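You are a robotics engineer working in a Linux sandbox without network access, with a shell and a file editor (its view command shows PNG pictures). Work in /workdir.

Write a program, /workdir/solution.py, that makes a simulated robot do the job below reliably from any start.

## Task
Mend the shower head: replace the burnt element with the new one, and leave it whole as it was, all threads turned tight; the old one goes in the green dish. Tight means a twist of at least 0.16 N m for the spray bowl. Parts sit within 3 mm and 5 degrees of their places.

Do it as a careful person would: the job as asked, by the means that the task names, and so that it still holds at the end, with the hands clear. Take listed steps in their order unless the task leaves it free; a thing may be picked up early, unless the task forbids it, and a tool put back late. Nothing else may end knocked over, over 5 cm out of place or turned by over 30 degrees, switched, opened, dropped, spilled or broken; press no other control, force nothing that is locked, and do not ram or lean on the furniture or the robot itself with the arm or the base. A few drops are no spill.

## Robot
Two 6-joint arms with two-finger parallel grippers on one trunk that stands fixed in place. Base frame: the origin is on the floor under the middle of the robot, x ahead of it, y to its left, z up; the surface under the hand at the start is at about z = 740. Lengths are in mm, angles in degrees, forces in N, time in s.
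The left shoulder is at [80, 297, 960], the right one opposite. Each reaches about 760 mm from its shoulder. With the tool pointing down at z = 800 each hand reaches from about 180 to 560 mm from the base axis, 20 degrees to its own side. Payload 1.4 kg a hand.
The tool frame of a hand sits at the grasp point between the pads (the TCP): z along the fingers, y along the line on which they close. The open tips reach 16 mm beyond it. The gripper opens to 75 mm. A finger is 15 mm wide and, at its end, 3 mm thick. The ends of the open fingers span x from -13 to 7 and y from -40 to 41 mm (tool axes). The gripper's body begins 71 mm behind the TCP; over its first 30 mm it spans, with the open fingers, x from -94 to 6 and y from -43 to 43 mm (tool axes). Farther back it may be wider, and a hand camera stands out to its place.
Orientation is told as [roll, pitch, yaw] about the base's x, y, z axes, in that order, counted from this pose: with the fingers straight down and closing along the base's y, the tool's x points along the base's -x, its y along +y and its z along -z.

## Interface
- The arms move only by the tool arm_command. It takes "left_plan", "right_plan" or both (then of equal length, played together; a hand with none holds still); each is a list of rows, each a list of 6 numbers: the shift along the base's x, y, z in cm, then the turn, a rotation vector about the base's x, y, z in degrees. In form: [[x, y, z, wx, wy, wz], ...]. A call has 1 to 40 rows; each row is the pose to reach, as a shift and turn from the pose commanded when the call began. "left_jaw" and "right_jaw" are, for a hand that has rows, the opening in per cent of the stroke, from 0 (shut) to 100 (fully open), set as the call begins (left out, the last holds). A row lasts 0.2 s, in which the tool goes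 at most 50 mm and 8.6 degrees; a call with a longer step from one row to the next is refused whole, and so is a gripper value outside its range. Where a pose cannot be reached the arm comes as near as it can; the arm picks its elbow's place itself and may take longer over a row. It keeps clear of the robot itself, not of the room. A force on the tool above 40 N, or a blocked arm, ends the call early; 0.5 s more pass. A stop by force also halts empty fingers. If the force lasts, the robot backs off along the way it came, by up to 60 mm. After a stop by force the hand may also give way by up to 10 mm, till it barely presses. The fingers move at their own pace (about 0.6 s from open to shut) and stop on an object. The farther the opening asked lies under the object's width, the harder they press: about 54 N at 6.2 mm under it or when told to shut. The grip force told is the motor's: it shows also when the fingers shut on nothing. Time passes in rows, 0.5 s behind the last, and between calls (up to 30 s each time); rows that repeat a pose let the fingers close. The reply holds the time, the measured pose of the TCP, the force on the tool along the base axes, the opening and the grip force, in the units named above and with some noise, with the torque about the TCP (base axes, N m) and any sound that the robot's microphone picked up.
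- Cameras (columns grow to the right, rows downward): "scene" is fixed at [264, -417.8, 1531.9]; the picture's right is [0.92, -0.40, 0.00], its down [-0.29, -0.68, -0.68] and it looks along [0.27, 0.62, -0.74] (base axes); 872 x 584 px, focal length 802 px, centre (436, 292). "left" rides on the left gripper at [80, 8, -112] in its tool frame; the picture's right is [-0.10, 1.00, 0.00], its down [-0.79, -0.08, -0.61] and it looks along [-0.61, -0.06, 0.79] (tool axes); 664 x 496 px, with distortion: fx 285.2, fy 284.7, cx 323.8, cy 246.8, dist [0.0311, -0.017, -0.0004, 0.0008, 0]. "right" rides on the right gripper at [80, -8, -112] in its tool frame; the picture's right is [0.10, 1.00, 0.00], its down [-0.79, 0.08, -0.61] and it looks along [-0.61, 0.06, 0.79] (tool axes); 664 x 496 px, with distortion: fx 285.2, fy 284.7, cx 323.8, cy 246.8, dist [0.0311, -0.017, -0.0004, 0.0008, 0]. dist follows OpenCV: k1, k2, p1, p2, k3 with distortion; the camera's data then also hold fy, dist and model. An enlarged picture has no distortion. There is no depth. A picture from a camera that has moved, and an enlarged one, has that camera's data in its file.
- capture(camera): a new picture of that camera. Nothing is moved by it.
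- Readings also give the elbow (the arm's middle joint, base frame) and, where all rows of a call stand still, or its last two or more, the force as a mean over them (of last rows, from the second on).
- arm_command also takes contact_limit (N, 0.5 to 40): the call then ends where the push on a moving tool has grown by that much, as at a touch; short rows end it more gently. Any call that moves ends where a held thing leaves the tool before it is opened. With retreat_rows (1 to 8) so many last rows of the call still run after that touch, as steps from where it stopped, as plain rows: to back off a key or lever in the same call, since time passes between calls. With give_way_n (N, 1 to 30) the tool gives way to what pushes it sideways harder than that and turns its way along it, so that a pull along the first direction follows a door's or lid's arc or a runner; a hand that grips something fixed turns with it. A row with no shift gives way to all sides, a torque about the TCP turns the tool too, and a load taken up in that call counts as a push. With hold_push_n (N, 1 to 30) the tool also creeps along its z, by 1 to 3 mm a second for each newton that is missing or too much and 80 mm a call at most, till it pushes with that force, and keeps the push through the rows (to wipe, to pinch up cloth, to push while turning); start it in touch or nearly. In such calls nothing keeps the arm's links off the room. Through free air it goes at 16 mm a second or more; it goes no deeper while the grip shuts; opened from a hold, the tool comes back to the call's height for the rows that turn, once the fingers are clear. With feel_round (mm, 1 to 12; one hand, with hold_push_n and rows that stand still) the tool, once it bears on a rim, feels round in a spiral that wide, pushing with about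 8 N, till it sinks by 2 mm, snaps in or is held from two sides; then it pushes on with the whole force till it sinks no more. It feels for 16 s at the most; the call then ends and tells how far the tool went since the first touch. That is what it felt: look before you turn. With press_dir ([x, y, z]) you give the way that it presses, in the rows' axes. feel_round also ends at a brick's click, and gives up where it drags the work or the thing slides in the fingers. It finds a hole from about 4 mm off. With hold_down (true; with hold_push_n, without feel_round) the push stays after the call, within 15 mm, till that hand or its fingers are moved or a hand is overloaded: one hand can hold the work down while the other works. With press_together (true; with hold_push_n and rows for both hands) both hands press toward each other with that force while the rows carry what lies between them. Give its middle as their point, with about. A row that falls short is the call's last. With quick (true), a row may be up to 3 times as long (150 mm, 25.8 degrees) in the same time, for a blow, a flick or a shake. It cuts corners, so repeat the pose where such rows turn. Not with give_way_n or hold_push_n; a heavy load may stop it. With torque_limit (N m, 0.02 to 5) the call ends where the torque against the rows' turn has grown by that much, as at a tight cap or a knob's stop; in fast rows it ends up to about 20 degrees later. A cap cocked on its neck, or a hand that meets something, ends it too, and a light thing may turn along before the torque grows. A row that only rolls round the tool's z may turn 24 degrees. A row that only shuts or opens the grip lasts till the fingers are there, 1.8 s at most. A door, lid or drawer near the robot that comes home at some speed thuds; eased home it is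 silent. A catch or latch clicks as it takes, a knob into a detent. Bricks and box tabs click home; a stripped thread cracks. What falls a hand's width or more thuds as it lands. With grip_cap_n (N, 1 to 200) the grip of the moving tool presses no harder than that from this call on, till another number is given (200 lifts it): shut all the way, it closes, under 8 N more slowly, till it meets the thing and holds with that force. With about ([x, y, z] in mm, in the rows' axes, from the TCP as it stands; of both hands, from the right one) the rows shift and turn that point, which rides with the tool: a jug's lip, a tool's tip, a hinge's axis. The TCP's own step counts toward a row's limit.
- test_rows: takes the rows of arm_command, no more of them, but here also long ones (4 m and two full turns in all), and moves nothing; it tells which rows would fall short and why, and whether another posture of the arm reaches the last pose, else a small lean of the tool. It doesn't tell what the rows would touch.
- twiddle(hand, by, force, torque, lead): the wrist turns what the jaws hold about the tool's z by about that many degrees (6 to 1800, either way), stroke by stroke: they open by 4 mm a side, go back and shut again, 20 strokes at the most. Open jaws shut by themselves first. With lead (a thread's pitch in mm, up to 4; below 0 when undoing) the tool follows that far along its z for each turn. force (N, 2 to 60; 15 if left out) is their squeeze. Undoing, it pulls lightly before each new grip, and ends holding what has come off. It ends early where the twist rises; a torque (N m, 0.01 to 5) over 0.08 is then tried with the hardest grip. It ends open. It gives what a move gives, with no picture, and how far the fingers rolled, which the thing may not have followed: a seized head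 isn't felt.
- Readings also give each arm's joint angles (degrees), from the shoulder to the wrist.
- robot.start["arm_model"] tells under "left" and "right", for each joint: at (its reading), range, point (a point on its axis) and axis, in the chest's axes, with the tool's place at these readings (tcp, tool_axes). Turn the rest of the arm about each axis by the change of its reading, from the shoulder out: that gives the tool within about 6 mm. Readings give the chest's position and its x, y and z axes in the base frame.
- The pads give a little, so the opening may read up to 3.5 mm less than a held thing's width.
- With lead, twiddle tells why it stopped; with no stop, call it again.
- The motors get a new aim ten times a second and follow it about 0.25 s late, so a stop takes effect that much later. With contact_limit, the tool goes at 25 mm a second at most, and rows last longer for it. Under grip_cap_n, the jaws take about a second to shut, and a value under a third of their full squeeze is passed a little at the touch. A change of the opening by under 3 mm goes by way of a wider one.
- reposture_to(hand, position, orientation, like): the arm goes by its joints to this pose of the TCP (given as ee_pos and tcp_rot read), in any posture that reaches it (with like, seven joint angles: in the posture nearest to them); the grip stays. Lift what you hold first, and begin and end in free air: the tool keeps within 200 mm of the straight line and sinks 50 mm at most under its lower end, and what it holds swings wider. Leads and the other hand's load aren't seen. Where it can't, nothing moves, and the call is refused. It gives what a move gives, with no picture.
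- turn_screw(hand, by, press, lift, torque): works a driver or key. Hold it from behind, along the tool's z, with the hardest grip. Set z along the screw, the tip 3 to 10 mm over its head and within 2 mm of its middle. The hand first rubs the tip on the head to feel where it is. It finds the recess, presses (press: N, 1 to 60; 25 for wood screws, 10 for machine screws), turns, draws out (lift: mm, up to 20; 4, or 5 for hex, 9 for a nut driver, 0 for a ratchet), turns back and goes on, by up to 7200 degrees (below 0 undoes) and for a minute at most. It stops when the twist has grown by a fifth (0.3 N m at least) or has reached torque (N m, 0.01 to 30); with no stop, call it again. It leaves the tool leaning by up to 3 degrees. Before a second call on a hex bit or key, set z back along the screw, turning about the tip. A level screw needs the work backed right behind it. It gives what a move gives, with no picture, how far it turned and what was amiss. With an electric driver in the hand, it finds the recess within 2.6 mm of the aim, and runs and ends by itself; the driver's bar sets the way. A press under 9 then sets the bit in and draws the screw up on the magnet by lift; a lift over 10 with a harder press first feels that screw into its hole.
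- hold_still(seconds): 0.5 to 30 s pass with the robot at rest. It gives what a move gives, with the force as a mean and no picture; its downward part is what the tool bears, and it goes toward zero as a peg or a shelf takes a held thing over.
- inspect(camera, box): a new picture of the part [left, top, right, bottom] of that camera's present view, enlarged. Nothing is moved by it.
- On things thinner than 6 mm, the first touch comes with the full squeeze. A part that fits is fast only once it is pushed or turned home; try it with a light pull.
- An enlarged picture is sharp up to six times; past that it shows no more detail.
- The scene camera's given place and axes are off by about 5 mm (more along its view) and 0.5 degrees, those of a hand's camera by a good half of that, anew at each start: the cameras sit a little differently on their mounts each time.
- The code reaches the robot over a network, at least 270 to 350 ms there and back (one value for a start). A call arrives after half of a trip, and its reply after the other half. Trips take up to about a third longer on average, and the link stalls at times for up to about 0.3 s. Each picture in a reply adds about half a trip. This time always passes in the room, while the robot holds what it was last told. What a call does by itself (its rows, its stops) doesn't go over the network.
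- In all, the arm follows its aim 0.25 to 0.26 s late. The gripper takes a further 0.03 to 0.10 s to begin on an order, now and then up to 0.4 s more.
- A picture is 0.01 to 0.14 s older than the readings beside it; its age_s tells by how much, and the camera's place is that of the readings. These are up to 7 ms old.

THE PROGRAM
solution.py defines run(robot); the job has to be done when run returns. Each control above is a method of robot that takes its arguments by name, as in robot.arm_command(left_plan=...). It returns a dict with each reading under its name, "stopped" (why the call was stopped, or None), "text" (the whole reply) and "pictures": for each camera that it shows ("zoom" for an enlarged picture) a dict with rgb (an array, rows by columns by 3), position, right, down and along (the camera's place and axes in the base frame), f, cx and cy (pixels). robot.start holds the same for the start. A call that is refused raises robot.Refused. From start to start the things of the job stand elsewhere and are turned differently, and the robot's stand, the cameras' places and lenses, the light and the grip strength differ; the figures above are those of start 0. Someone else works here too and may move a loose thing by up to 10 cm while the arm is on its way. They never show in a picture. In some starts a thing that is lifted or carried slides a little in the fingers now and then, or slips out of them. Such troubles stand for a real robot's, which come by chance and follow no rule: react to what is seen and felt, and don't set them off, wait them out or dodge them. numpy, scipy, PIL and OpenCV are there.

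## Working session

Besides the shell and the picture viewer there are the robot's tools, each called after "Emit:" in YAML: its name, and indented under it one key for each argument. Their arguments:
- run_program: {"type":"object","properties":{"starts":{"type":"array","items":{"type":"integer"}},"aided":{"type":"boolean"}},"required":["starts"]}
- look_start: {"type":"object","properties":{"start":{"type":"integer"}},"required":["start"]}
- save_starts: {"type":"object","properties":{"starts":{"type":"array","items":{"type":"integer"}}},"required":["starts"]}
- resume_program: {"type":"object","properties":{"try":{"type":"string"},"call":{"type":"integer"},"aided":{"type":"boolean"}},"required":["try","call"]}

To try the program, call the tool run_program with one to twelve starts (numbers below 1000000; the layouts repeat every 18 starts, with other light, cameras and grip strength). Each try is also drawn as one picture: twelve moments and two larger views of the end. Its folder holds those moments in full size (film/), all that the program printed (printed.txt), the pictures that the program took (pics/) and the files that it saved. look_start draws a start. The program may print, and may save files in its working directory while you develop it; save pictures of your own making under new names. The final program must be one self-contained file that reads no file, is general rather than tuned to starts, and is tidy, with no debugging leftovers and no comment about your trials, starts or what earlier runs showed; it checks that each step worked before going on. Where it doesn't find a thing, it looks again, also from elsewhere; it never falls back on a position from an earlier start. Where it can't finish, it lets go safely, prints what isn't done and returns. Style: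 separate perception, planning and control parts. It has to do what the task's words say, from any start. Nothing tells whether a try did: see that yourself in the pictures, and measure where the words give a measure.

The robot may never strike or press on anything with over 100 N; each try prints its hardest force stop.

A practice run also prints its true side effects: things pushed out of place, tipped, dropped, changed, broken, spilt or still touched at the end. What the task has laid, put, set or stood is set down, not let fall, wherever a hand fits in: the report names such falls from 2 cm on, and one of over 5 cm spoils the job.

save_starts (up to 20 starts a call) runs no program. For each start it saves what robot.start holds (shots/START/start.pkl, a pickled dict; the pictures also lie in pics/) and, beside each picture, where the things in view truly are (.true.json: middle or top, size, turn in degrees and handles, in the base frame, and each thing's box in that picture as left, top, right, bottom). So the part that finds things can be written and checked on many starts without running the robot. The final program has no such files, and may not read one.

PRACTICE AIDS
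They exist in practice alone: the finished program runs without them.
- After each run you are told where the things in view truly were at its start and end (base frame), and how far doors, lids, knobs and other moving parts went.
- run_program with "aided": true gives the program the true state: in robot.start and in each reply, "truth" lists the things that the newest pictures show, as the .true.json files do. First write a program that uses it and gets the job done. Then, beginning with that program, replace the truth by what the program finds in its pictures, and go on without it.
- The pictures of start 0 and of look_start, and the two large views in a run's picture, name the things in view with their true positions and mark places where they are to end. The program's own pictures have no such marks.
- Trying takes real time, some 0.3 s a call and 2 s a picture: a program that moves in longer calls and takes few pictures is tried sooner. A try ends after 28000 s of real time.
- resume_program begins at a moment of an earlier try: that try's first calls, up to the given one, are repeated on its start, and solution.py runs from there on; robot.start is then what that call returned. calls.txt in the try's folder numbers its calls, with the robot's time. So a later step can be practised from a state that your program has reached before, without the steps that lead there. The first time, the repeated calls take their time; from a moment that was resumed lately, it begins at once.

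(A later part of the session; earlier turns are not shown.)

```bash
cd /workdir && ls && wc -l src/*.py && cat src/h_job.py
```

```text
build.py
dev
kin.py
mont.py
pics
runs
shots
solution.py
src
start0
  105 src/a_geometry.py
   82 src/b_models.py
   59 src/b_parts.py
  207 src/c_view.py
  222 src/d_find.py
  164 src/e_plan.py
  218 src/f_control.py
  355 src/g_bench.py
  545 src/h_job.py
 1957 total


# ======================================================================================
# The job
# ======================================================================================

STROKE = 120.0                                       # what the hand turns the bowl by at a time
FULL_THREAD = 360 * THREAD_LENGTH / THREAD_PITCH
SNUG = 0.5                                           # N m as read, the joints' friction included
PULL = 28.0                                          # what draws an element clear of the socket
TRIES = 8


class Job(Bench):
    """The steps of the repair. Each can be begun again from wherever it went wrong."""

    def __init__(self, robot):
        super().__init__(robot)
        self.watched = None              # the housing as the right camera sees it
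        self.undone = 0.0                # how far the bowl is turned from tight
        self.bowl_spin = self.chamber_spin = None
        self.latched = True              # whether the socket's catch holds an element

    def prepare(self):
        self.find_shower_head()
        self.camera_on_dish()
        self.hunt(self.new)
        for hand in self.hands:
            self.rest(hand)
            hand.calibrate()

    # ---- the right camera's view of the thread

    def watch(self):
        """Brings the right camera to where it sees the side of the housing, and finds it there."""
        hand, place = self.right, self.housing.place
        yaw = bearing(hand.side, place.p) + 20
        hand.travel(Pose(place.p + turn(Z * yaw) @ [-220, 0, 246], attitude(yaw, 36)), self.obstacles(), opening=0)
        top, height = (BOWL, self.thread_height()) if self.at_housing(self.bowl) else (CHAMBER, FLOOR)
        for reach in (100, 10):
            fit = locate(hand.look(place.at(Z * 45), 75 + reach), HOUSING_SIDE.topped(top, height), place, reach)
            place, = hand.level(fit.pose)
        if fit.share < 0.35:
            raise Trouble("the right camera can't make out the housing")
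        self.watched = place

    def thread_height(self):
        return BOWL_SEAT + THREAD_PITCH * min(self.undone, FULL_THREAD) / 360

    def see_joint(self, height, reach=8.0):
        """The bowl's pose in the housing, where it is expected at a height, by the right camera."""
        view = self.right.look(self.watched.at(Z * (height + 60) / 2), (height + 60) / 2 + 25 + reach)
        outline = locate(view, BOWL, Pose(self.watched.p + Z * height), reach)
        bowl = max(outline, fit_nozzles(view, outline.pose), key=lambda fit: fit.share + 0.4 * (fit is not outline))
        if bowl.share < 0.3:
            raise Trouble("the right camera can't make out the spray bowl")
        housing = locate(view, HOUSING_SIDE, self.watched, reach, [(BOWL, bowl.pose)], sway=(1.5, 0.3, 0.01))
        return housing.pose.inverse() @ bowl.pose

    def bowl_height(self, expected, reach=8.0):
        """How high the bowl sits on the housing. Both share an axis, which settles their distance."""
        seen = self.see_joint(expected, reach).p
        sight = self.watched.local((self.right.pose @ self.right.eye).p)
        return seen[2] - sight[2] * (seen[:2] @ sight[:2]) / (sight[:2] @ sight[:2])

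    # ---- turning the bowl

    def stroke_yaws(self):
        """The yaws, from first to last in the undoing sense, over which the hand turns the bowl."""
        yaws = yaws_around("left", self.housing.place.p)
        knob = self.housing.place.at(Z * (BOWL_SEAT + self.bowl.hold + 10))
        margins = np.array([joint_margin("left", grasp_pose(knob, yaw, self.bowl.lean)) for yaw in yaws])
        count = int(STROKE / 5) + 1
        first = int(np.argmax([margins[k:k + count].min() for k in range(len(yaws) - count + 1)]))
        return np.linspace(yaws[first], yaws[first] + STROKE, 5)

    def swing_to(self, yaw):
        """Lets go of the knob and swings the hand round it, lifted clear."""
        hand, lift = self.left, 10
        if hand.load:
            self.bowl.place, lift = hand.held.turned(swing(hand.held.axis, Z), hand.pose.at(PAD)), 26
            hand.open(self.bowl.opening)
        lifted = hand.pose.shifted(Z * lift)
        arc = [lifted.turned(turn(Z * a), lifted.at(PAD)) for a in np.linspace(0, yaw - hand.yaw, 20)]
        hand.hop(self.bowl.tool(Grasp(yaw), 18), [lifted], arc, pace=(8.0, BRISK[1]))
        self.sight(hand, self.bowl, 10)

    def rehearse(self, yaws):
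        """Swings the open hand round the knob; returns the commands that keep it truly centred."""
        hand, way = self.left, []
        self.home_in(hand, self.bowl, Grasp(yaws[0]), 14, 3.0)
        aim = hand.pose
        for k, yaw in enumerate(yaws):
            if k:
                arc = [aim.turned(turn(Z * a), aim.at(PAD)) for a in np.linspace(0, yaw - yaws[k - 1], 7)]
                hand.follow(arc, origin=aim)
                aim = arc[-1]
                self.sight(hand, self.bowl, 10)
            wanted = self.bowl.tool(Grasp(yaw), 14)
            way.append(Pose(aim.p + wanted.p - hand.pose.p, wanted.R @ hand.pose.R.T @ aim.R))
        return way

    def grip_knob(self, yaw):
        self.swing_to(yaw)
        self.home_in(self.left, self.bowl, Grasp(yaw), within=2.0)
        self.take(self.left, self.bowl)

    def strokes(self, sense):
        """Turns the bowl stroke by stroke (sense 1 undoes); tells after each whether it met resistance."""
        hand, yaws = self.left, self.stroke_yaws()[::sense]
        if hand.load or abs(hand.yaw - yaws[0]) > 10:
            self.swing_to(yaws[0])
        way = self.rehearse(yaws)
        for _ in range(int(2 * FULL_THREAD / STROKE)):
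            self.grip_knob(yaws[0])
            before, limit = hand.yaw, 0.25 if sense < 0 else 0.45 if self.undone > STROKE / 2 else 2.0
            stop = hand.turn_along(way, sense * THREAD_PITCH * STROKE / 360, torque_limit=limit)
            self.undone += hand.yaw - before
            yield stop is not None

    def comes_off(self):
        """Lifts the held bowl a little; if the housing comes along, sets it down again."""
        self.left.shift(Z * 20)
        if self.bowl_height(BOWL_SEAT + THREAD_LENGTH + 10, 14) > BOWL_SEAT + THREAD_LENGTH + 4:
            self.undone = FULL_THREAD
            return True
        self.left.shift(-Z * 20)
        return False

    def unscrew(self):
        hand, bowl = self.left, self.bowl
        self.watch()
        if self.undone >= FULL_THREAD:
            self.fetch(hand, bowl)
            if self.comes_off():
                return
        else:
            self.reach_for(hand, bowl, Grasp(self.stroke_yaws()[0]))
        if self.bowl_spin is None:
            self.bowl_spin = bowl.place.yaw + FULL_THREAD
            self.adopt(Pose(bowl.place.p - Z * BOWL_SEAT, self.housing.place.R))
        for resisted in self.strokes(1):
            if self.undone > FULL_THREAD - resisted * STROKE and self.comes_off():
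                return
        raise Trouble("the spray bowl doesn't come off")

    # ---- taking apart

    def park(self, part, lift):
        """Stands a part aside, lifted clear of what is in the housing, unless it already is aside."""
        hand = self.left
        if hand.load is part or self.from_housing(self.find(part).middle) < part.shape.radius + 130:
            self.fetch(hand, part)
            if self.from_housing(hand.held.p) < 45:
                hand.shift(Z * lift)
            self.put_aside(hand, hand)

    def remove_bowl(self):
        if self.left.load is None and self.at_housing(self.find(self.bowl)):
            self.unscrew()
        self.park(self.bowl, 42)
        self.rest(self.right)

    def remove_chamber(self):
        if self.chamber_spin is None:
            self.chamber_spin = self.chamber.place.yaw
        self.park(self.chamber, 66)

    def see_in_housing(self, hand, part, reach=5.0):
        """Looks at a part and at the housing under it; returns the part's pose in the housing."""
        if hand.load is part:
            if not self.check_grip(hand):
                raise Trouble(f"the {part.name} can't be made out in the fingers")
            part.place = hand.held
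        else:
            self.sight(hand, part)
        if part is self.bowl:
            seen = self.see_joint(self.housing.place.local(part.place.p)[2], reach + 5)
            axes = self.housing.place.R
            part.place, = hand.level(part.place, true_axis=axes @ seen.axis)
            self.housing.place = Pose(part.place.p - axes @ seen.p, axes)
            return seen
        view = hand.look(self.housing.place.at(Z * SOCKET_TOP), 50 + reach)
        others = [(part.shape, part.place)]
        if part is self.chamber:
            others.append((ELEMENT, self.housing.place.shifted(Z * ELEMENT_SEAT)))
        fit = locate(view, HOUSING, self.housing.place, reach, others)
        if fit.share < 0.4:
            raise Trouble("the housing can't be made out")
        self.housing.place, part.place = hand.level(fit.pose, part.place)
        return self.housing.place.inverse() @ part.place

    def brace_yaw(self, hand):
        return bearing(hand.side, self.housing.place.p) + (12 if hand is self.right else -12)

    def brace(self, hand):
        """Holds the housing down with the shut fingers laid on its rim."""
        yaw, housing = self.brace_yaw(hand), copy.copy(self.housing)
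        axes = attitude(yaw, 50, 90 if hand is self.right else -90)

        def over_rim(lift):
            tip = housing.place.at(Z * (RIM + lift)) - 38 * turn(Z * yaw) @ X
            return Pose(tip - axes @ Z * FINGERTIP, axes)
        hand.travel(over_rim(60), self.obstacles(), opening=0)
        for lift, reach in ((22, 55), (6, 8)):
            self.sight(hand, housing, reach)
            hand.hop(over_rim(lift), pace=STEADY)
        hand.press(10, 3.0, hold_down=True)

    def catch_holds(self):
        """Whether the socket holds an element: its catch snaps as it takes and pops as it lets go."""
        for sound in re.findall("snap|pop", self.rig.listen()):
            self.latched = sound == "snap"
        return self.latched

    def housing_follows(self, hand):
        """Looks whether the housing has come up with the lifted element; if so, sets it down again."""
        self.housing.place = Pose(hand.held.p - Z * (ELEMENT_SEAT + PULL / 2), self.housing.place.R)
        seen = self.see_in_housing(hand, hand.load, PULL).p
        self.latched = seen[2] < SOCKET_TOP + 2 and np.hypot(*seen[:2]) < 8
        if self.latched:
            hand.shift(-Z * PULL)
            self.housing.place = Pose(hand.held.p - Z * ELEMENT_SEAT, self.housing.place.R)
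        return self.latched

    def pulling_hands(self):
        """The hand that pulls the burnt element, the one that braces, and what keeps them apart."""
        plans = []
        for hand, helper, sense in ((self.left, self.right, -1), (self.right, self.left, 1)):
            def apart(tool, hand=hand, helper=helper, sense=sense):
                return sense * (tool_yaw(hand.side, tool) - self.brace_yaw(helper)) - 74
            grasp, merit = self.best_grasp(hand, self.burnt, apart)
            grip = self.burnt.tool(grasp).inverse() @ self.burnt.place
            plans.append((min(merit, self.into_dish(hand, grip)[0] - 2), hand, helper, apart))
        return max(plans, key=lambda plan: plan[0])[1:]

    def pull_burnt(self):
        hand, helper, apart = self.pulling_hands()
        self.rest(hand)
        self.brace(helper)
        self.fetch(hand, self.burnt, apart)
        hand.shift(Z * PULL)
        if self.catch_holds() and self.housing_follows(hand):
            raise Trouble("the burnt element doesn't come out")
        hand.shift(Z * 10)
        helper.back_off()
        self.rest(helper)

    def into_dish(self, hand, grip):
        """The merit and the tool pose of the best way to set the burnt element into the dish.

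        It can't stand on its pins, so it goes in slanting, with room to lie down across the
        middle; where the dish juts out over the board's edge, it goes on the board's side.
        """
        at = self.housing.place.local(self.dish.p)[:2]
        inward = np.clip(np.clip(at, BOARD_SPAN[0] + 30, BOARD_SPAN[1] - 30) - at, -12, 12)
        middle = self.dish.p + self.housing.place.R @ [*inward, 0]
        body, obstacles, plans = Body(self.burnt.opening), self.obstacles(self.burnt, self.dish), []
        for yaw, lean, roll in itertools.product((-20, 0, 20), range(12, 55, 6), (-40, -20, 0, 20, 40)):
            tool = Pose(R=attitude(bearing(hand.side, middle) + yaw, lean, roll))
            place = tool @ grip
            foot = middle - 0.8 * min(place.tilt, 28) * unit(flat(place.axis))
            tool = tool.shifted(foot - place.p + Z * (place.p[2] - load_pegs(ELEMENT, place)[:, 2].min()))
            merit = ease(hand.side, [tool.shifted(Z * lift) for lift in (0, 45)], body, obstacles)
            neat = (min(place.tilt, 30) / 8 - max(np.linalg.norm(foot - self.dish.p) - 26, 0)
                    - (abs(yaw) + abs(roll)) / 40)
            plans.append((merit > 0, merit + neat, merit, tool))
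        return max(plans, key=lambda plan: plan[:2])[2:]

    def get_over_dish(self, hand):
        """Finds the dish with the hand's own camera."""
        for _ in range(4):
            aimed = self.dish
            self.hover(hand, aimed.p, 250)
            if not self.see_dish(hand):
                self.see_dish(self.scene)
            elif np.linalg.norm(self.dish.p - aimed.p) < 45:
                return
        raise Trouble("the green dish isn't to be seen")

    def lay_in_dish(self, hand):
        self.get_over_dish(hand)
        self.check_grip(hand)
        merit, tool = self.into_dish(hand, hand.grip)
        if merit < 0:
            self.put_aside(hand, self.left if hand is self.right else self.right)
            raise Trouble("the dish is out of this hand's reach")
        hand.travel(tool.shifted(Z * 24), self.obstacles())
        hand.press(2, 3.6)
        self.burnt.place = hand.held
        self.let_go(hand, self.burnt, 50)

    def burnt_in_dish(self):
        """Looks into the dish; if the burnt element isn't there, looks where else it is."""
        if dish_filled(self.camera_on_dish().look(self.dish.p, 90), self.dish):
            self.burnt.place, self.burnt.missing = Pose(self.dish.p), False
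            return True
        self.hunt(self.burnt)
        return np.abs(self.dish.local(self.burnt.middle)[:2]).max() < 45

    def discard_burnt(self):
        burnt = self.burnt
        if self.catch_holds():
            self.pull_burnt()
        elif burnt in self.unheld():
            if self.burnt_in_dish():
                return
            grip = grasp_pose(Z * burnt.hold, 0, burnt.lean).inverse()
            hand = self.left if self.into_dish(self.left, grip)[0] > 3 else self.right
            self.come_to(hand, burnt, any_way=True)
            self.take(hand, burnt)
        self.lay_in_dish(self.left if self.left.load else self.right)
        if not self.burnt_in_dish():
            raise Trouble("the burnt element isn't in the dish")

    # ---- putting together

    def carry_over(self, hand, top, yaw):
        """Carries the held part, upright, to over the housing, whose contents end at `top`."""
        place = hand.standing_on(self.housing.place.at(Z * (top + HEADROOM)), yaw)
        hand.travel(hand.holding(place), self.obstacles())

    def line_up(self, hand, height, within, spin=None, reach=5.0):
        """Brings the held part over the housing's middle by sight, upright and with a given spin."""
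        for attempt in range(8):
            seen = self.see_in_housing(hand, hand.load, 5.0 if attempt else reach)
            twist = 0.0 if spin is None else wrap(spin - seen.yaw)
            slack = 1 + 0.15 * attempt
            foot = self.housing.place.at(Z * height)
            if abs(twist) > 1.2 * slack or seen.tilt > 2.0 * slack:
                hand.hop(hand.holding(hand.standing_on(foot, hand.yaw + twist)))
            elif np.hypot(*seen.p[:2]) > within * slack or abs(seen.p[2] - height) > 2.5 * slack:
                hand.hop(hand.pose.shifted(foot - hand.held.p))
            else:
                return

    def plugging(self, hand, grip):
        """The merit and the spin of the easier way to plug in the element, held with a grip."""
        obstacles, body = self.obstacles(self.new), Body(self.new.opening)
        return max((ease(hand.side, [self.housing.place @ Pose(Z * h, turn(Z * spin)) @ grip.inverse()
                                     for h in (ELEMENT_SEAT, 65)], body, obstacles), spin) for spin in (0, 180))

    def see_pins(self, hand):
        """Notes how the new element's pins are turned; tells whether they could be seen."""
        new = self.new
        pins = fit_pins(hand.look(new.place.at(Z * PIN_LENGTH), 25), hand.held if hand.load else new.place)
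        if pins.share > 0.4:
            new.place, hand.grip = pins.pose, hand.pose.inverse() @ pins.pose
        return pins.share > 0.4

    def take_new(self, hand):
        """Takes the new element so that the wrist can turn its pins to the socket's holes."""
        new = self.new
        self.come_to(hand, new)

        def pluggable(tool):
            return self.plugging(hand, tool.inverse() @ new.place)[0]
        if self.see_pins(hand) and pluggable(hand.pose) < 7:
            grasp, merit = self.best_grasp(hand, new, pluggable)
            if merit > pluggable(hand.pose) + 1:
                hand.shift(Z * 22)
                self.home_in(hand, new, grasp, 22, 3.0)
                self.home_in(hand, new, grasp)
        self.take(hand, new)

    def clicks_in(self, hand, twist):
        """Lowers the new element's pins onto the holes, and presses it home if they go in."""
        self.line_up(hand, SOCKET_TOP + 3, 0.7, self.plugging(hand, hand.grip)[1] + twist)
        hand.shift(hand.downward(0.1) * (self.housing.place.local(hand.held.p)[2] - SOCKET_TOP + 3.5))
        hand.press(4, 1.8, slant=0.2)
        if self.catch_holds():
            return True
        if self.see_in_housing(hand, self.new).p[2] > SOCKET_TOP - 3.2:
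            hand.shift(Z * 10)
            return False
        hand.press(7, 2.0, slant=0.2)
        if self.catch_holds():
            return True
        hand.shift(Z * PULL)
        return self.housing_follows(hand)

    def take_afresh(self, hand):
        self.put_aside(hand, hand)
        raise Trouble("the new element sits badly in the fingers")

    def insert_new(self):
        hand, new = self.left, self.new
        if self.catch_holds():
            return
        if hand.load is None:
            self.take_new(hand)
        elif not self.check_grip(hand) or angle_between(hand.grip.axis, -Z) > LOW_LEAN + 9:
            self.take_afresh(hand)
        self.stand_up(hand)
        spin = self.plugging(hand, hand.grip)[1]
        self.carry_over(hand, RIM, hand.yaw + wrap(self.housing.place.yaw + spin - hand.held.yaw))
        self.line_up(hand, 60, 4.0, reach=30)
        if not self.see_pins(hand):
            self.take_afresh(hand)
        self.housing.place = fit_holes(hand.look(self.housing.place.at(Z * SOCKET_TOP), 28), self.housing.place)
        if not any(self.clicks_in(hand, twist) for twist in (-0.5, -3.5, 2.5, -6.5, 5.5)):
            raise Trouble("the new element doesn't click in")
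        new.place, new.missing = hand.held, False
        self.let_go(hand, new)
        if not (self.seated(hand, new, ELEMENT_SEAT) and self.catch_holds()):
            raise Trouble("the new element doesn't sit right")

    def seated(self, hand, part, height):
        seen = self.see_in_housing(hand, part, 8)
        return np.linalg.norm(seen.p - Z * height) < 3 and seen.tilt < 4

    def check_catch(self):
        if not self.catch_holds():
            self.new.missing = True
            raise Trouble("the new element has come out of its socket")

    def refit_chamber(self):
        hand, chamber = self.left, self.chamber
        if not self.catch_holds():
            self.park(chamber, 66)
            self.insert_new()
        self.fetch(hand, chamber)
        ahead = bearing(hand.side, self.housing.place.p)
        yaw = hand.yaw + wrap(self.chamber_spin - hand.held.yaw)
        self.carry_over(hand, ELEMENT_SEAT + ELEMENT.height, yaw if abs(yaw - ahead) < 60 else ahead)
        self.check_catch()
        self.line_up(hand, 92, 3.0, reach=25)
        self.line_up(hand, SOCKET_TOP + 4, 0.9)
        hand.press(3, 2.0)
        self.check_catch()
        if self.see_in_housing(hand, chamber).p[2] > FLOOR + 2.5:
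            hand.shift(Z * 60)
            raise Trouble("the chamber doesn't go down over the socket")
        self.let_go(hand, chamber)
        if not self.seated(hand, chamber, FLOOR):
            raise Trouble("the chamber doesn't sit right")

    def seat_bowl(self):
        """Sets the bowl on the thread, turned as it was when it came off, and gives it a first turn."""
        hand, bowl = self.left, self.bowl
        middle = self.stroke_yaws()[2]
        self.watch()
        wanted = middle - wrap(self.bowl_spin - bowl.place.yaw)
        self.fetch(hand, bowl, lambda tool: 12 - min(abs(wrap(tool_yaw(hand.side, tool) - wanted)), 30) / 8)
        yaw = middle + wrap(hand.yaw + self.bowl_spin - hand.held.yaw - middle, NOZZLE_PERIOD)
        self.carry_over(hand, FLOOR + CHAMBER.height, yaw)
        self.line_up(hand, 98, 8.0, reach=20)
        hand.hop(hand.holding(hand.standing_on(self.housing.place.at(Z * 58), yaw)))
        self.line_up(hand, 51, 1.0)
        hand.press(3, 2.0)
        if self.see_in_housing(hand, bowl).p[2] > self.thread_height() + 2.5:
            raise Trouble("the spray bowl doesn't go down onto the thread")
        before, axis = hand.yaw, hand.held.p
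        arc = (hand.pose.turned(turn(-Z * angle), axis) for angle in np.arange(0, STROKE + 1, 5))
        hand.follow(list(itertools.takewhile(lambda pose: joint_margin(hand.side, pose) > 15, arc)))
        self.undone += hand.yaw - before

    def snug(self):
        """Twists the bowl on in small steps till it is well tight."""
        hand, yaws = self.left, self.stroke_yaws()
        if hand.yaw < yaws[1]:
            self.grip_knob(yaws[2])
        for _ in range(9):
            before = hand.yaw
            hand.follow([hand.pose.turned(turn(-Z * 2.5), hand.pose.at(PAD))], pace=GENTLE)
            self.undone += hand.yaw - before
            if hand.reading("torque")[2] > SNUG:
                return True
        return False

    def refit_bowl(self):
        hand, bowl = self.left, self.bowl
        if hand.load is None and self.at_housing(self.find(bowl)) and self.undone < FULL_THREAD - STROKE:
            self.watch()
            self.reach_for(hand, bowl, Grasp(self.stroke_yaws()[-1]))
        else:
            if hand.load or self.at_housing(bowl):
                self.undone = FULL_THREAD
                self.remove_bowl()
            self.seat_bowl()
        for resisted in self.strokes(-1):
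            if resisted or self.undone < FULL_THREAD / 2:
                height = self.bowl_height(self.thread_height())
                if height > max(self.thread_height() + 3, BOWL_SEAT + THREAD_LENGTH - 1.5):
                    self.undone = FULL_THREAD
                    raise Trouble("the thread hasn't taken")
                if resisted and height < BOWL_SEAT + 1.5 and self.snug():
                    break
        else:
            raise Trouble("the spray bowl doesn't get tight")
        bowl.place = hand.held
        self.let_go(hand, bowl, 45)

    # ---- running the steps

    def free_hands(self):
        """After a mishap: lets go of what the housing holds fast and takes the empty hands away."""
        for hand in self.hands:
            part = hand.load
            if part is None:
                if hand.pose.p[2] < BOARD_TOP + 140:
                    hand.back_off()
            elif self.from_housing(hand.held.p) < 45 and self.housing.place.local(hand.held.p)[2] < RIM + 3:
                if part is self.bowl or (part.shape is ELEMENT and self.catch_holds()):
                    part.place = hand.held
                    self.let_go(hand, part)
        for hand in self.hands[::-1]:
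            self.rest(hand)

    def attempt(self, step):
        for number in range(TRIES):
            try:
                if number:
                    self.free_hands()
                step()
                return True
            except Trouble as trouble:
                print(f"Trouble: {trouble}")
        return False

    def withdraw(self):
        """Puts down whatever is still held and takes both hands away."""
        for hand in self.hands:
            if hand.load:
                self.put_aside(hand, hand)
            self.rest(hand)

    def work(self):
        steps = [(self.prepare, "finding the parts"),
                 (self.remove_bowl, "taking off the spray bowl"),
                 (self.remove_chamber, "taking out the chamber"),
                 (self.discard_burnt, "putting the burnt element in the dish"),
                 (self.insert_new, "plugging in the new element"),
                 (self.refit_chamber, "putting back the chamber"),
                 (self.refit_bowl, "screwing the spray bowl on tight")]
        left_over = [words for _, words in itertools.dropwhile(lambda step: self.attempt(step[0]), steps)]
        if left_over:
            self.attempt(self.free_hands)
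        if not self.attempt(self.withdraw):
            left_over.append("taking the hands away")
        print(f"Not done: {', '.join(left_over)}." if left_over else "The shower head is mended.")


def run(robot):
    Job(robot).work()
```

```bash
cd /workdir && cat src/g_bench.py && cat src/f_control.py
```

```text
# ======================================================================================
# Handling: finding, taking and putting down parts
# ======================================================================================

Grasp = namedtuple("Grasp", "yaw lean hold", defaults=(None, None))
LOW_LEAN = 54.0                        # from which the hand's camera sees under what is held


class Part:
    """A part: its shape and colour, how it is held, and where it was last seen."""

    def __init__(self, name, shape, colour=None, hold=0.0, width=0.0, lean=30.0, force=40.0):
        self.name, self.shape, self.colour = name, shape, colour
        self.hold, self.width, self.lean, self.force = hold, width, lean, force
        self.place, self.missing = None, False

    @property
    def middle(self):
        return self.place.at(Z * self.shape.height / 2)

    @property
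    def opening(self):
        return min(self.width + (16 if self.place.lying else 24), FULL_OPENING)

    def lose(self, last_place):
        self.place, self.missing = last_place, True

    def tool(self, grasp, lift=0.0):
        """The tool pose of a grasp, whose yaw and lean count as if the part were first stood upright.

        For a lying part the yaw counts from the heading of its top.
        """
        point = self.place.at(Z * (grasp.hold or self.hold))
        pose = grasp_pose(point, grasp.yaw + self.place.lying * heading(self.place.axis), grasp.lean or self.lean)
        if self.place.tilt > 8:
            pose = pose.turned(swing(Z, self.place.axis), point)
            lift += 2 + 12 * abs(pose.R[2, 1])
        return pose.shifted(Z * lift)

    def grasps(self, side, any_way):
        """The grasps to choose from; unless `any_way`, those with which it can be held upright."""
        if not self.place.lying:
            return [Grasp(yaw, lean) for yaw in yaws_around(side, self.place.p) for lean in np.arange(self.lean, 61, 6)]
        if not any_way:
            return [Grasp(yaw, LOW_LEAN) for yaw in (0, -10, 10, -20, 20)]
        return [Grasp(yaw, lean + slant, hold) for yaw, lean in ((0, 90), (180, -90))
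                for slant in (-15, 0, 15, 30, 45) for hold in (self.hold, self.shape.height / 2)]


class Bench:
    """Both hands and what they know of the work board."""

    def __init__(self, robot):
        self.rig = Rig(robot)
        self.hands = self.left, self.right = Hand(self.rig, "left"), Hand(self.rig, "right")
        self.scene = SceneCamera(self.rig)
        self.housing = Part("housing", HOUSING)
        self.bowl = Part("spray bowl", BOWL, is_blue, hold=69.5, width=33, lean=32)
        self.chamber = Part("chamber", CHAMBER, is_dull, hold=38, width=53, force=30)
        self.burnt = Part("burnt element", ELEMENT, is_dull, hold=38, width=31, force=45)
        self.new = Part("new element", ELEMENT, is_red, hold=38, width=31, lean=LOW_LEAN, force=45)
        self.parts = [self.bowl, self.chamber, self.burnt, self.new]
        self.dish = None
        self.clutter = []

    # ---- what is where

    def unheld(self):
        return [part for part in self.parts if part.place and part not in (self.left.load, self.right.load)]

    def obstacles(self, *without):
        housing = self.housing.place
        if housing is None:
            return Obstacles([(*WORK_AREA.mean(0), BOARD_TOP + 115, 600)])
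        posts = [(*housing.p[:2], BOARD_TOP + RIM, 53)] + [(*point[:2], BOARD_TOP + 12, 25) for point in self.clutter]
        posts += [(*housing.at([x, y, 0])[:2], BOARD_TOP + 33, radius) for x, y, radius in CRADLE]
        if self.dish and self.dish not in without:
            posts += [(*self.dish.at([x, y, 0])[:2], BOARD_TOP + 22, 34) for x in (-28, 28) for y in (-28, 28)]
        for part in self.unheld():
            if part not in without:
                droop = part.shape.radius * np.hypot(*part.place.axis[:2])
                posts += [(*(part.place.at(Z * h) + Z * droop), part.shape.radius) for h in (0, part.shape.height)]
        return Obstacles(posts, housing)

    def from_housing(self, point):
        return np.linalg.norm(flat(point - self.housing.place.p))

    def at_housing(self, part):
        return self.from_housing(part.middle) < 45

    def board_spots(self, xs, ys):
        """Points of the board, given from the housing."""
        return [flat(self.housing.place.at([x, y, 0])) + Z * BOARD_TOP for x in xs for y in ys]

    def note_head(self, housing):
        """Notes the place of the closed shower head and of what is in it."""
        self.housing.place = housing
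        self.chamber.place, self.burnt.place = housing.shifted(Z * FLOOR), housing.shifted(Z * ELEMENT_SEAT)

    def adopt(self, housing):
        """Notes where the left hand finds the head, and moves along what was seen from afar."""
        offset = flat(housing.p - self.housing.place.p)
        self.scene.offset += offset
        self.dish, self.new.place = self.dish.shifted(offset), self.new.place.shifted(offset)
        self.clutter = [point + offset for point in self.clutter]
        self.note_head(housing)

    # ---- searching

    def rest(self, hand):
        outward = 1 if hand is self.left else -1
        goal = Pose([165, 500 * outward, 960], attitude(60 * outward, 5))
        hand.tilt = np.eye(3)
        if hand.load is None and np.linalg.norm(hand.pose.p - goal.p) > 30:
            hand.travel(goal, self.obstacles(), FULL_OPENING)

    def hover(self, hand, point, distance):
        """Brings a hand's camera to where it looks down on a point."""
        goal, obstacles = viewpoint(hand.side, point, distance), self.obstacles()
        hand.travel(goal.shifted(Z * max(obstacles.lift(hand.body.pegs(goal), HEADROOM), 0)), obstacles)

    def views(self):
        """Cameras to search with, from one place after another."""
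        for hand in self.hands:
            self.rest(hand)
        yield self.scene
        for hand, y in ((self.left, 340), (self.left, 130), (self.right, -90), (self.right, 60)):
            if hand.load is None:
                self.hover(hand, np.array([470.0, y, BOARD_TOP]), 340)
                yield hand
                self.rest(hand)
        yield self.scene

    def find_shower_head(self):
        for camera in self.views():
            wide = camera.look()
            for knob in patches(wide, is_blue, BOARD_TOP + 102, 120)[:3]:
                guess = Pose([*knob[:2], BOARD_TOP + BOWL_SEAT])
                view = camera.look(guess.at(Z * 20), 125)
                fit = locate(view, BOWL, guess, 45)
                handle = find_handle(view, fit.pose) if fit.share > 0.4 else None
                if handle is not None:
                    self.bowl.place = Pose(at_height(view, fit.pose, BOWL, guess.p[2] + BOWL.height / 2).p)
                    self.note_head(Pose(self.bowl.place.p - Z * BOWL_SEAT, turn(Z * handle)))
                    low, high = BOARD_SPAN + [[30, 30], [-30, -30]]
                    wood = ((point, self.housing.place.local(point)[:2])
                            for point in patches(wide, is_wood, BOARD_TOP + 8, 400))
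                    self.clutter = [point for point, at in wood
                                    if np.all((at > low) & (at < high)) and np.linalg.norm(at) > 125]
                    return
        raise Trouble("the shower head isn't to be seen")

    def see_dish(self, camera):
        """Looks for the dish: near its last place if it has one, then anywhere."""
        view = camera.look()
        for near in ([self.dish.p] if self.dish else []) + patches(view, is_green, BOARD_TOP + 16, 1500)[:2]:
            fit = find_dish(view, near, 130)
            if fit.share > 0.45:
                self.dish = fit.pose
                return True
        return False

    def camera_on_dish(self):
        for camera in self.views():
            if self.see_dish(camera):
                return camera
        raise Trouble("the green dish isn't to be seen")

    def hunt(self, part):
        """Searches the whole board and the housing for a part, standing or lying."""
        spots = self.board_spots(range(-180, 181, 60), range(-360, 361, 60))
        seat = flat(self.housing.place.p) + Z * (BOARD_TOP + BOWL_SEAT)
        for camera in self.views():
            for spot in likely_spots(camera.look(), part.shape, part.colour, spots)[:4] + [seat]:
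                view = camera.look(spot + Z * part.shape.height / 2, part.shape.height + 25)
                fit = fit_resting(view, part.shape, part.colour, spot)
                if fit.share < 0.55:
                    continue
                height = BOARD_TOP + (part.shape.radius if fit.pose.lying else part.shape.height / 2)
                part.place = at_height(view, fit.pose, part.shape, height + BOWL_SEAT)
                if not self.at_housing(part):
                    part.place = at_height(view, fit.pose, part.shape, height)
                part.missing = False
                return
        raise Trouble(f"the {part.name} isn't to be seen")

    def find(self, part):
        if part.missing or part.place is None:
            self.hunt(part)
        return part

    # ---- looking closely

    def close_look(self, hand, part, guess, reach, sway):
        """Fits a part's shape in an enlarged picture of the place where it should be."""
        view = hand.look(guess.at(Z * part.shape.height * 0.55), 1.3 * max(part.shape.radius, 26) + reach)
        fit = locate(view, part.shape, hand.held if hand.load is part else guess, reach, sway=sway)
        if part is self.bowl:
            return fit_nozzles(view, fit.pose)
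        return fit if hand.load is part else right_way_round(view, part.shape, fit)

    def sight(self, hand, part, reach=8.0):
        """Looks at a part near its last place and notes where it is."""
        for wider in (0, 20):
            fit = self.close_look(hand, part, part.place, reach + wider, (20.0, 5.0, 0.01))
            if fit.share > 0.45:
                break
        else:
            part.missing = True
            raise Lost(f"the {part.name} isn't where it was")
        believed, part.place = part.place, hand.level(fit.pose)[0] if fit.pose.tilt < 8 else fit.pose
        if part.place.axis @ believed.axis < 0:
            raise Trouble(f"the {part.name} lies the other way round")

    def check_grip(self, hand):
        """Looks at the held part and notes how it sits in the fingers; tells whether it could be seen."""
        best = Fit(None)
        for reach in (8.0, 24.0):
            if best.share < 0.62:
                fit = self.close_look(hand, hand.load, hand.held, reach, (10.0, 10.0, 0.01))
                best = max(best, Fit(hand.pose.inverse() @ fit.pose, fit.share), key=lambda fit: fit.share)
        if best.share > 0.4:
            hand.grip = best.pose
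        return best.share > 0.4

    # ---- taking

    def best_grasp(self, hand, part, limit=None, any_way=False):
        """The easiest grasp and its merit; `limit` caps the merit of a tool pose."""
        inside = [other for other in self.unheld() if np.linalg.norm(flat(other.middle - part.middle)) < 25]
        body, obstacles = Body(part.opening), self.obstacles(part, *inside)
        plans = []
        for grasp in part.grasps(hand.side, any_way):
            tool = part.tool(grasp)
            merit = min(ease(hand.side, [tool, tool.shifted(Z * 50)], body, obstacles), limit(tool) if limit else 99)
            awkward = (abs(tool_yaw(hand.side, tool) - bearing(hand.side, tool.p)) / 200 + 10 * abs(tool.R[2, 1])
                       + angle_between(tool.axis, -Z) / 40)
            plans.append((merit - awkward, grasp, merit))
        return max(plans, key=lambda plan: plan[0])[1:]

    def home_in(self, hand, part, grasp, lift=0.0, within=1.5, opening=None):
        """Brings the open fingers to a part, or over it, by sight."""
        for attempt in range(5):
            goal = part.tool(grasp, lift)
            if attempt and np.linalg.norm(goal.p - hand.pose.p) < within + 0.2 * attempt:
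                return
            hand.hop(goal, opening=opening)
            if hand.reading("wrist_force")[2] > 12:
                hand.shift(Z * 20)
            self.sight(hand, part)

    def reach_for(self, hand, part, grasp):
        """Comes from afar to just over a part."""
        hand.travel(part.tool(grasp, 45), self.obstacles(), FULL_OPENING)
        self.sight(hand, part, 48)
        self.home_in(hand, part, grasp, 22, 3.0, part.opening)

    def come_to(self, hand, part, limit=None, any_way=False):
        """Brings the open fingers round a part; one that lies badly for this is first moved aside."""
        grasp, merit = self.best_grasp(hand, self.find(part), limit, any_way)
        if merit < 0 and (part.place.lying or not self.at_housing(part)):
            merits = {other: self.best_grasp(other, part, any_way=True)[1] for other in self.hands}
            mover = hand if merits[hand] > 0 else max(merits, key=merits.get)
            if merits[mover] > merit + 2:
                self.move_aside(mover, part, hand)
                grasp, _ = self.best_grasp(hand, part, limit, any_way)
        self.reach_for(hand, part, grasp)
        self.home_in(hand, part, grasp)

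    def take(self, hand, part):
        hand.close(part.force)
        if abs(hand.width - part.width) > 5:
            self.let_go(hand, part)
            part.lose(part.place)
            raise Lost(f"the fingers missed the {part.name}")
        hand.load, hand.grip = part, hand.pose.inverse() @ part.place

    def stand_up(self, hand):
        """Lifts a part that was taken lying and turns it upright."""
        if hand.held.lying:
            obstacles = self.obstacles()
            goal = hand.holding(hand.standing_on(hand.held.p + Z * 25, bearing(hand.side, hand.held.p)))
            hand.travel(goal.shifted(Z * max(obstacles.lift(hand.body.pegs(goal), HEADROOM), 0)), obstacles)

    def fetch(self, hand, part, limit=None):
        """Takes a part, wherever it is, and holds it upright."""
        if hand.load is not part:
            self.come_to(hand, part, limit)
            self.take(hand, part)
        self.stand_up(hand)

    # ---- putting down

    def let_go(self, hand, part, lift=30.0):
        hand.open(part.opening)
        hand.shift(Z * lift, STEADY)

    def parking_place(self, hand, taker):
        """Where to stand the hand's load, out of the way of the work and in reach of `taker`."""
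        part, obstacles = hand.load, self.obstacles()

        def merit(spot):
            tools = {side: grasp_pose(spot + Z * part.hold, bearing(side, spot), part.lean)
                     for side in (hand.side, taker.side)}
            away = self.from_housing(spot)
            return (min(obstacles.clearance(load_pegs(part.shape, Pose(spot))) - 55, 0)
                    + min(away - part.shape.radius - 192, 0) - away / 20
                    + min(35, *(joint_margin(side, tool) for side, tool in tools.items()))
                    + min(obstacles.clearance(hand.body.pegs(tools[hand.side])), 30))
        spot = max(self.board_spots(range(-40, 161, 20), range(-280, 281, 20)), key=merit)
        return hand.standing_on(spot, bearing(hand.side, spot))

    def laying_place(self, hand, taker):
        """Where to lay the hand's load so that `taker` can take it and stand it up."""
        part, obstacles = hand.load, self.obstacles()
        body, trial = Body(part.width + 16), copy.copy(part)

        def merit(place):
            trial.place = place
            taking = ease(taker.side, [trial.tool(Grasp(0, LOW_LEAN), lift) for lift in (0, 50)], body, obstacles)
            laying = ease(hand.side, [hand.holding(place).shifted(Z * lift) for lift in (0, 40)], body, obstacles)
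            return min(taking, laying) - np.linalg.norm(place.p - hand.held.p) / 120
        spots = [spot for spot in self.board_spots(range(-70, 141, 30), range(-300, 301, 30))
                 if obstacles.clearance(np.array([[*spot, part.shape.height / 2]])) > 20]
        return max((hand.lying_on(spot, yaw) for spot in spots for yaw in yaws_around(hand.side, spot)[::3]), key=merit)

    def put_down(self, hand, place):
        """Sets the held part down at a pose and lets go."""
        part = hand.load
        hand.travel(hand.holding(place).shifted(Z * HEADROOM), self.obstacles())
        if self.check_grip(hand):
            hand.follow([hand.holding(place).shifted(Z * 12)], pace=GENTLE)
        hand.press(2, 3.6)
        part.place = hand.held
        self.let_go(hand, part)
        self.sight(hand, part, 12)

    def put_aside(self, hand, taker):
        """Stands the load aside, or lays it there if it is an element or was taken lying."""
        laid = hand.held.lying or hand.load.shape is ELEMENT
        self.put_down(hand, (self.laying_place if laid else self.parking_place)(hand, taker))
        if hand is not taker:
            self.rest(hand)

    def move_aside(self, mover, part, taker):
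        """Takes a part in whatever way is easiest and puts it where `taker` gets at it."""
        if mover is not taker:
            self.rest(taker)
        grasp, _ = self.best_grasp(mover, part, any_way=True)
        self.reach_for(mover, part, grasp)
        self.home_in(mover, part, grasp)
        self.take(mover, part)
        self.put_aside(mover, taker)


# ======================================================================================
# Control
# ======================================================================================

FULL_OPENING = 75.0
BRISK, STEADY, GENTLE = (30.0, 7.0), (16.0, 5.0), (6.0, 3.0)      # mm and degrees a row
HOP = 12.0
HEADROOM = 28.0                        # under what is carried, which may slide down in the fingers


class Trouble(Exception):
    """A step that didn't work."""


class Lost(Trouble):
    """A part is no longer where it was expected, in the hand or on the board."""


class Rig:
    """The link to the robot, with its latest readings."""

    def __init__(self, robot):
        self.robot = robot
        self.readings = dict(robot.start)
        self.sounds = ""
        self.wide = {name: View(picture) for name, picture in robot.start["pictures"].items()}

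    def call(self, control, **arguments):
        try:
            reply = getattr(self.robot, control)(**arguments)
        except self.robot.Refused as refusal:
            raise Trouble(f"{control} was refused: {refusal}") from refusal
        self.readings.update(reply)
        self.sounds += "".join(line for line in reply["text"].splitlines() if line.startswith("heard"))
        return reply

    def listen(self):
        """What was heard since the last listening."""
        sounds, self.sounds = self.sounds, ""
        return sounds

    def picture(self, name, point=None, radius=None):
        """A camera's whole picture, or an enlarged one of a ball (in the camera's frame)."""
        if point is None:
            return self.call("capture", camera=name)["pictures"][name]
        wide, depth = self.wide[name], max(point[2], 40.0)
        half = wide.size / 2 * np.clip(2 * wide.f * radius / depth / wide.size[1], 1 / 6, 1)
        middle = np.clip(wide.centre + wide.f * point[:2] / depth, half, wide.size - half)
        box = [int(round(edge)) for edge in (*(middle - half), *(middle + half))]
        return self.call("inspect", camera=name, box=box)["pictures"]["zoom"]


class SceneCamera:
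    """The fixed camera; `offset` makes it agree with the left hand."""

    def __init__(self, rig):
        self.rig = rig
        self.offset = np.zeros(3)

    def look(self, point=None, radius=None):
        local = None if point is None else self.rig.wide["scene"].camera.local(point - self.offset)
        picture = self.rig.picture("scene", local, radius)
        return View(picture, camera=camera_of(picture).shifted(self.offset))


class Hand:
    """One arm with its gripper and camera.

    The joints read a few degrees off, so poses are levelled by `tilt`, which is taken from
    upright parts that the camera sees, and the camera's place is set right on the fingers.
    """

    def __init__(self, rig, side):
        self.rig, self.side = rig, side
        self.tilt = np.eye(3)
        self.eye = self.mount = self.pose.inverse() @ rig.wide[side].camera
        self.load = self.grip = None

    def reading(self, name):
        return self.rig.readings[f"{self.side}_{name}"]

    @property
    def pose(self):
        axes = Rotation.from_euler("xyz", self.reading("tcp_rot"), degrees=True).as_matrix()
        return Pose(self.reading("ee_pos"), self.tilt @ axes @ FINGERS_DOWN)

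    @property
    def yaw(self):
        """The heading of the fingers, counted the way that the wrist can turn."""
        return tool_yaw(self.side, self.pose)

    @property
    def width(self):
        return float(self.reading("width"))

    @property
    def held(self):
        return self.pose @ self.grip

    @property
    def body(self):
        return Body(self.width, self.load and self.load.shape, self.grip)

    def look(self, point=None, radius=None, masked=True):
        local = None if point is None else (self.pose @ self.eye).local(point)
        picture = self.rig.picture(self.side, local, radius)
        tool = camera_of(picture) @ self.mount.inverse()
        self.rig.readings[f"{self.side}_ee_pos"] = tool.p
        self.rig.readings[f"{self.side}_tcp_rot"] = Rotation.from_matrix(tool.R @ FINGERS_DOWN).as_euler("xyz", True)
        hulls = [self.pose.at(hull) for hull in hand_hulls(self.width)] if masked else []
        return View(picture, hulls, self.pose @ self.eye)

    def calibrate(self):
        """Finds where the camera really sits, from the outline of the open fingers."""
        view = self.look(self.pose.at(Z * -12), 50, masked=False)
        fit = locate(view, finger_outline(FULL_OPENING), self.pose, 8, sway=(4, 0.05, 0.05))
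        if fit.share > 0.6:
            self.eye = fit.pose.inverse() @ view.camera
        return fit.share > 0.6

    def level(self, seen, *others, true_axis=Z):
        """Takes a part whose true axis is known as the plumb line; returns the poses set right."""
        correction = swing(seen.axis, true_axis)
        self.tilt = correction @ self.tilt
        return [pose.turned(correction, self.pose.p) for pose in (seen, *others)]

    def play(self, poses, origin=None, **options):
        """Plays poses as rows, counted from `origin` (the present pose). Returns why it stopped."""
        origin = origin or self.pose
        for first in range(0, len(poses), 40):
            rows = [[*map(float, (pose.p - origin.p) / 10), *map(float, turn_vector(pose.R @ origin.R.T))]
                    for pose in poses[first:first + 40]]
            reply = self.rig.call("arm_command", **{f"{self.side}_plan": rows}, **options)
            if reply["stopped"]:
                return reply["stopped"]
            origin = poses[first:first + 40][-1]
        return None

    def follow(self, *legs, pace=STEADY, origin=None, opening=None, **options):
        """Goes along legs, each a list of poses, at an even pace and comes to rest."""
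        if opening is not None:
            options[f"{self.side}_jaw"] = float(np.clip(100 * opening / FULL_OPENING, 0, 100))
        rows = [origin or self.pose]
        for leg in legs:
            rows += paced(rows[-1], leg, *pace)
        stop = self.play(rows[1:] + rows[-1:], origin, **options)
        if self.load and self.width < self.load.width - 8:
            part, self.load = self.load, None
            part.lose(self.held)
            raise Lost(f"the {part.name} slipped out of the fingers")
        return stop

    def hop(self, goal, *before, pace=GENTLE, **options):
        """Goes to a pose nearby, always with the same descent: the joints' friction then acts alike."""
        up = HOP * unit(Z - 0.25 * unit(flat(goal.p - ARM_BASES[self.side])))
        start = before[-1][-1] if before else self.pose
        rise = [start.shifted(Z * max(goal.p[2] + up[2] - start.p[2], 0))]
        descent = [[goal.shifted(up * share)] for share in (1, 0.55, 0.25, 0.1, 0)]
        return self.follow(*before, rise, *descent, pace=pace, **options)

    def shift(self, offset, pace=GENTLE, **options):
        return self.follow([self.pose.shifted(offset)], pace=pace, **options)

    def back_off(self):
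        """Lifts the empty fingers off whatever they touch, then draws them back."""
        lifted = self.pose.shifted(Z * 45)
        self.follow([lifted], [lifted.shifted(-70 * lifted.axis)])

    def travel(self, goal, obstacles, opening=None):
        """Goes to a pose over whatever stands in the way."""
        body = self.body if opening is None else Body(max(opening, self.width))
        way = route(self.side, self.pose, goal, body, obstacles, HEADROOM)
        stop = self.follow(way, pace=STEADY if self.load else BRISK, opening=opening)
        if np.linalg.norm(self.pose.p - goal.p) > 30:
            raise Trouble(f"the {self.side} hand didn't get to its goal ({stop or 'out of reach'})")

    def turn_along(self, way, rise, **options):
        """Turns the hand round a knob along a rehearsed way, rising meanwhile."""
        poses = []
        for f in np.linspace(0, len(way) - 1, 40):
            k = min(int(f), len(way) - 2)
            a, b = way[k], way[k + 1]
            axes = turn((f - k) * turn_vector(b.R @ a.R.T)) @ a.R
            pad = a.at(PAD) + (f - k) * (b.at(PAD) - a.at(PAD)) + Z * rise * f / (len(way) - 1)
            poses.append(Pose(pad - axes @ PAD, axes))
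        return self.follow(poses[1:], origin=poses[0], **options)

    def holding(self, place):
        """The tool pose that has the load at a pose."""
        return place @ self.grip.inverse()

    def standing_on(self, spot, yaw):
        """The load's pose when it stands on a spot, with the hand at a yaw."""
        return Pose(spot, turn(Z * (yaw - self.yaw)) @ swing(self.held.axis, Z) @ self.held.R)

    def lying_on(self, spot, yaw):
        """The load's pose when it lies on a spot; an upright one is tipped away from the hand."""
        top = flat(self.held.axis) if self.held.lying else turn(Z * self.yaw) @ X
        axes = turn(Z * (yaw - self.yaw)) @ swing(self.held.axis, top) @ self.held.R
        return Pose(spot + Z * self.load.shape.radius - axes @ Z * self.load.shape.height / 2, axes)

    def open(self, opening):
        self.load = None
        self.follow([self.pose], opening=opening)

    def close(self, force):
        self.follow([self.pose], opening=0, grip_cap_n=float(force))

    def downward(self, slant):
        """A way down that draws back by `slant` a mm: leaning fingers tend to push outward."""
        return turn(Z * self.yaw) @ [-slant, 0, -1]

    def press(self, force, seconds=1.0, slant=0.0, **options):
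        """Creeps down till the tool pushes with a force."""
        way = unit(self.downward(slant)).tolist()
        return self.play([self.pose] * int(seconds * 5), hold_push_n=float(force), press_dir=way, **options)
```

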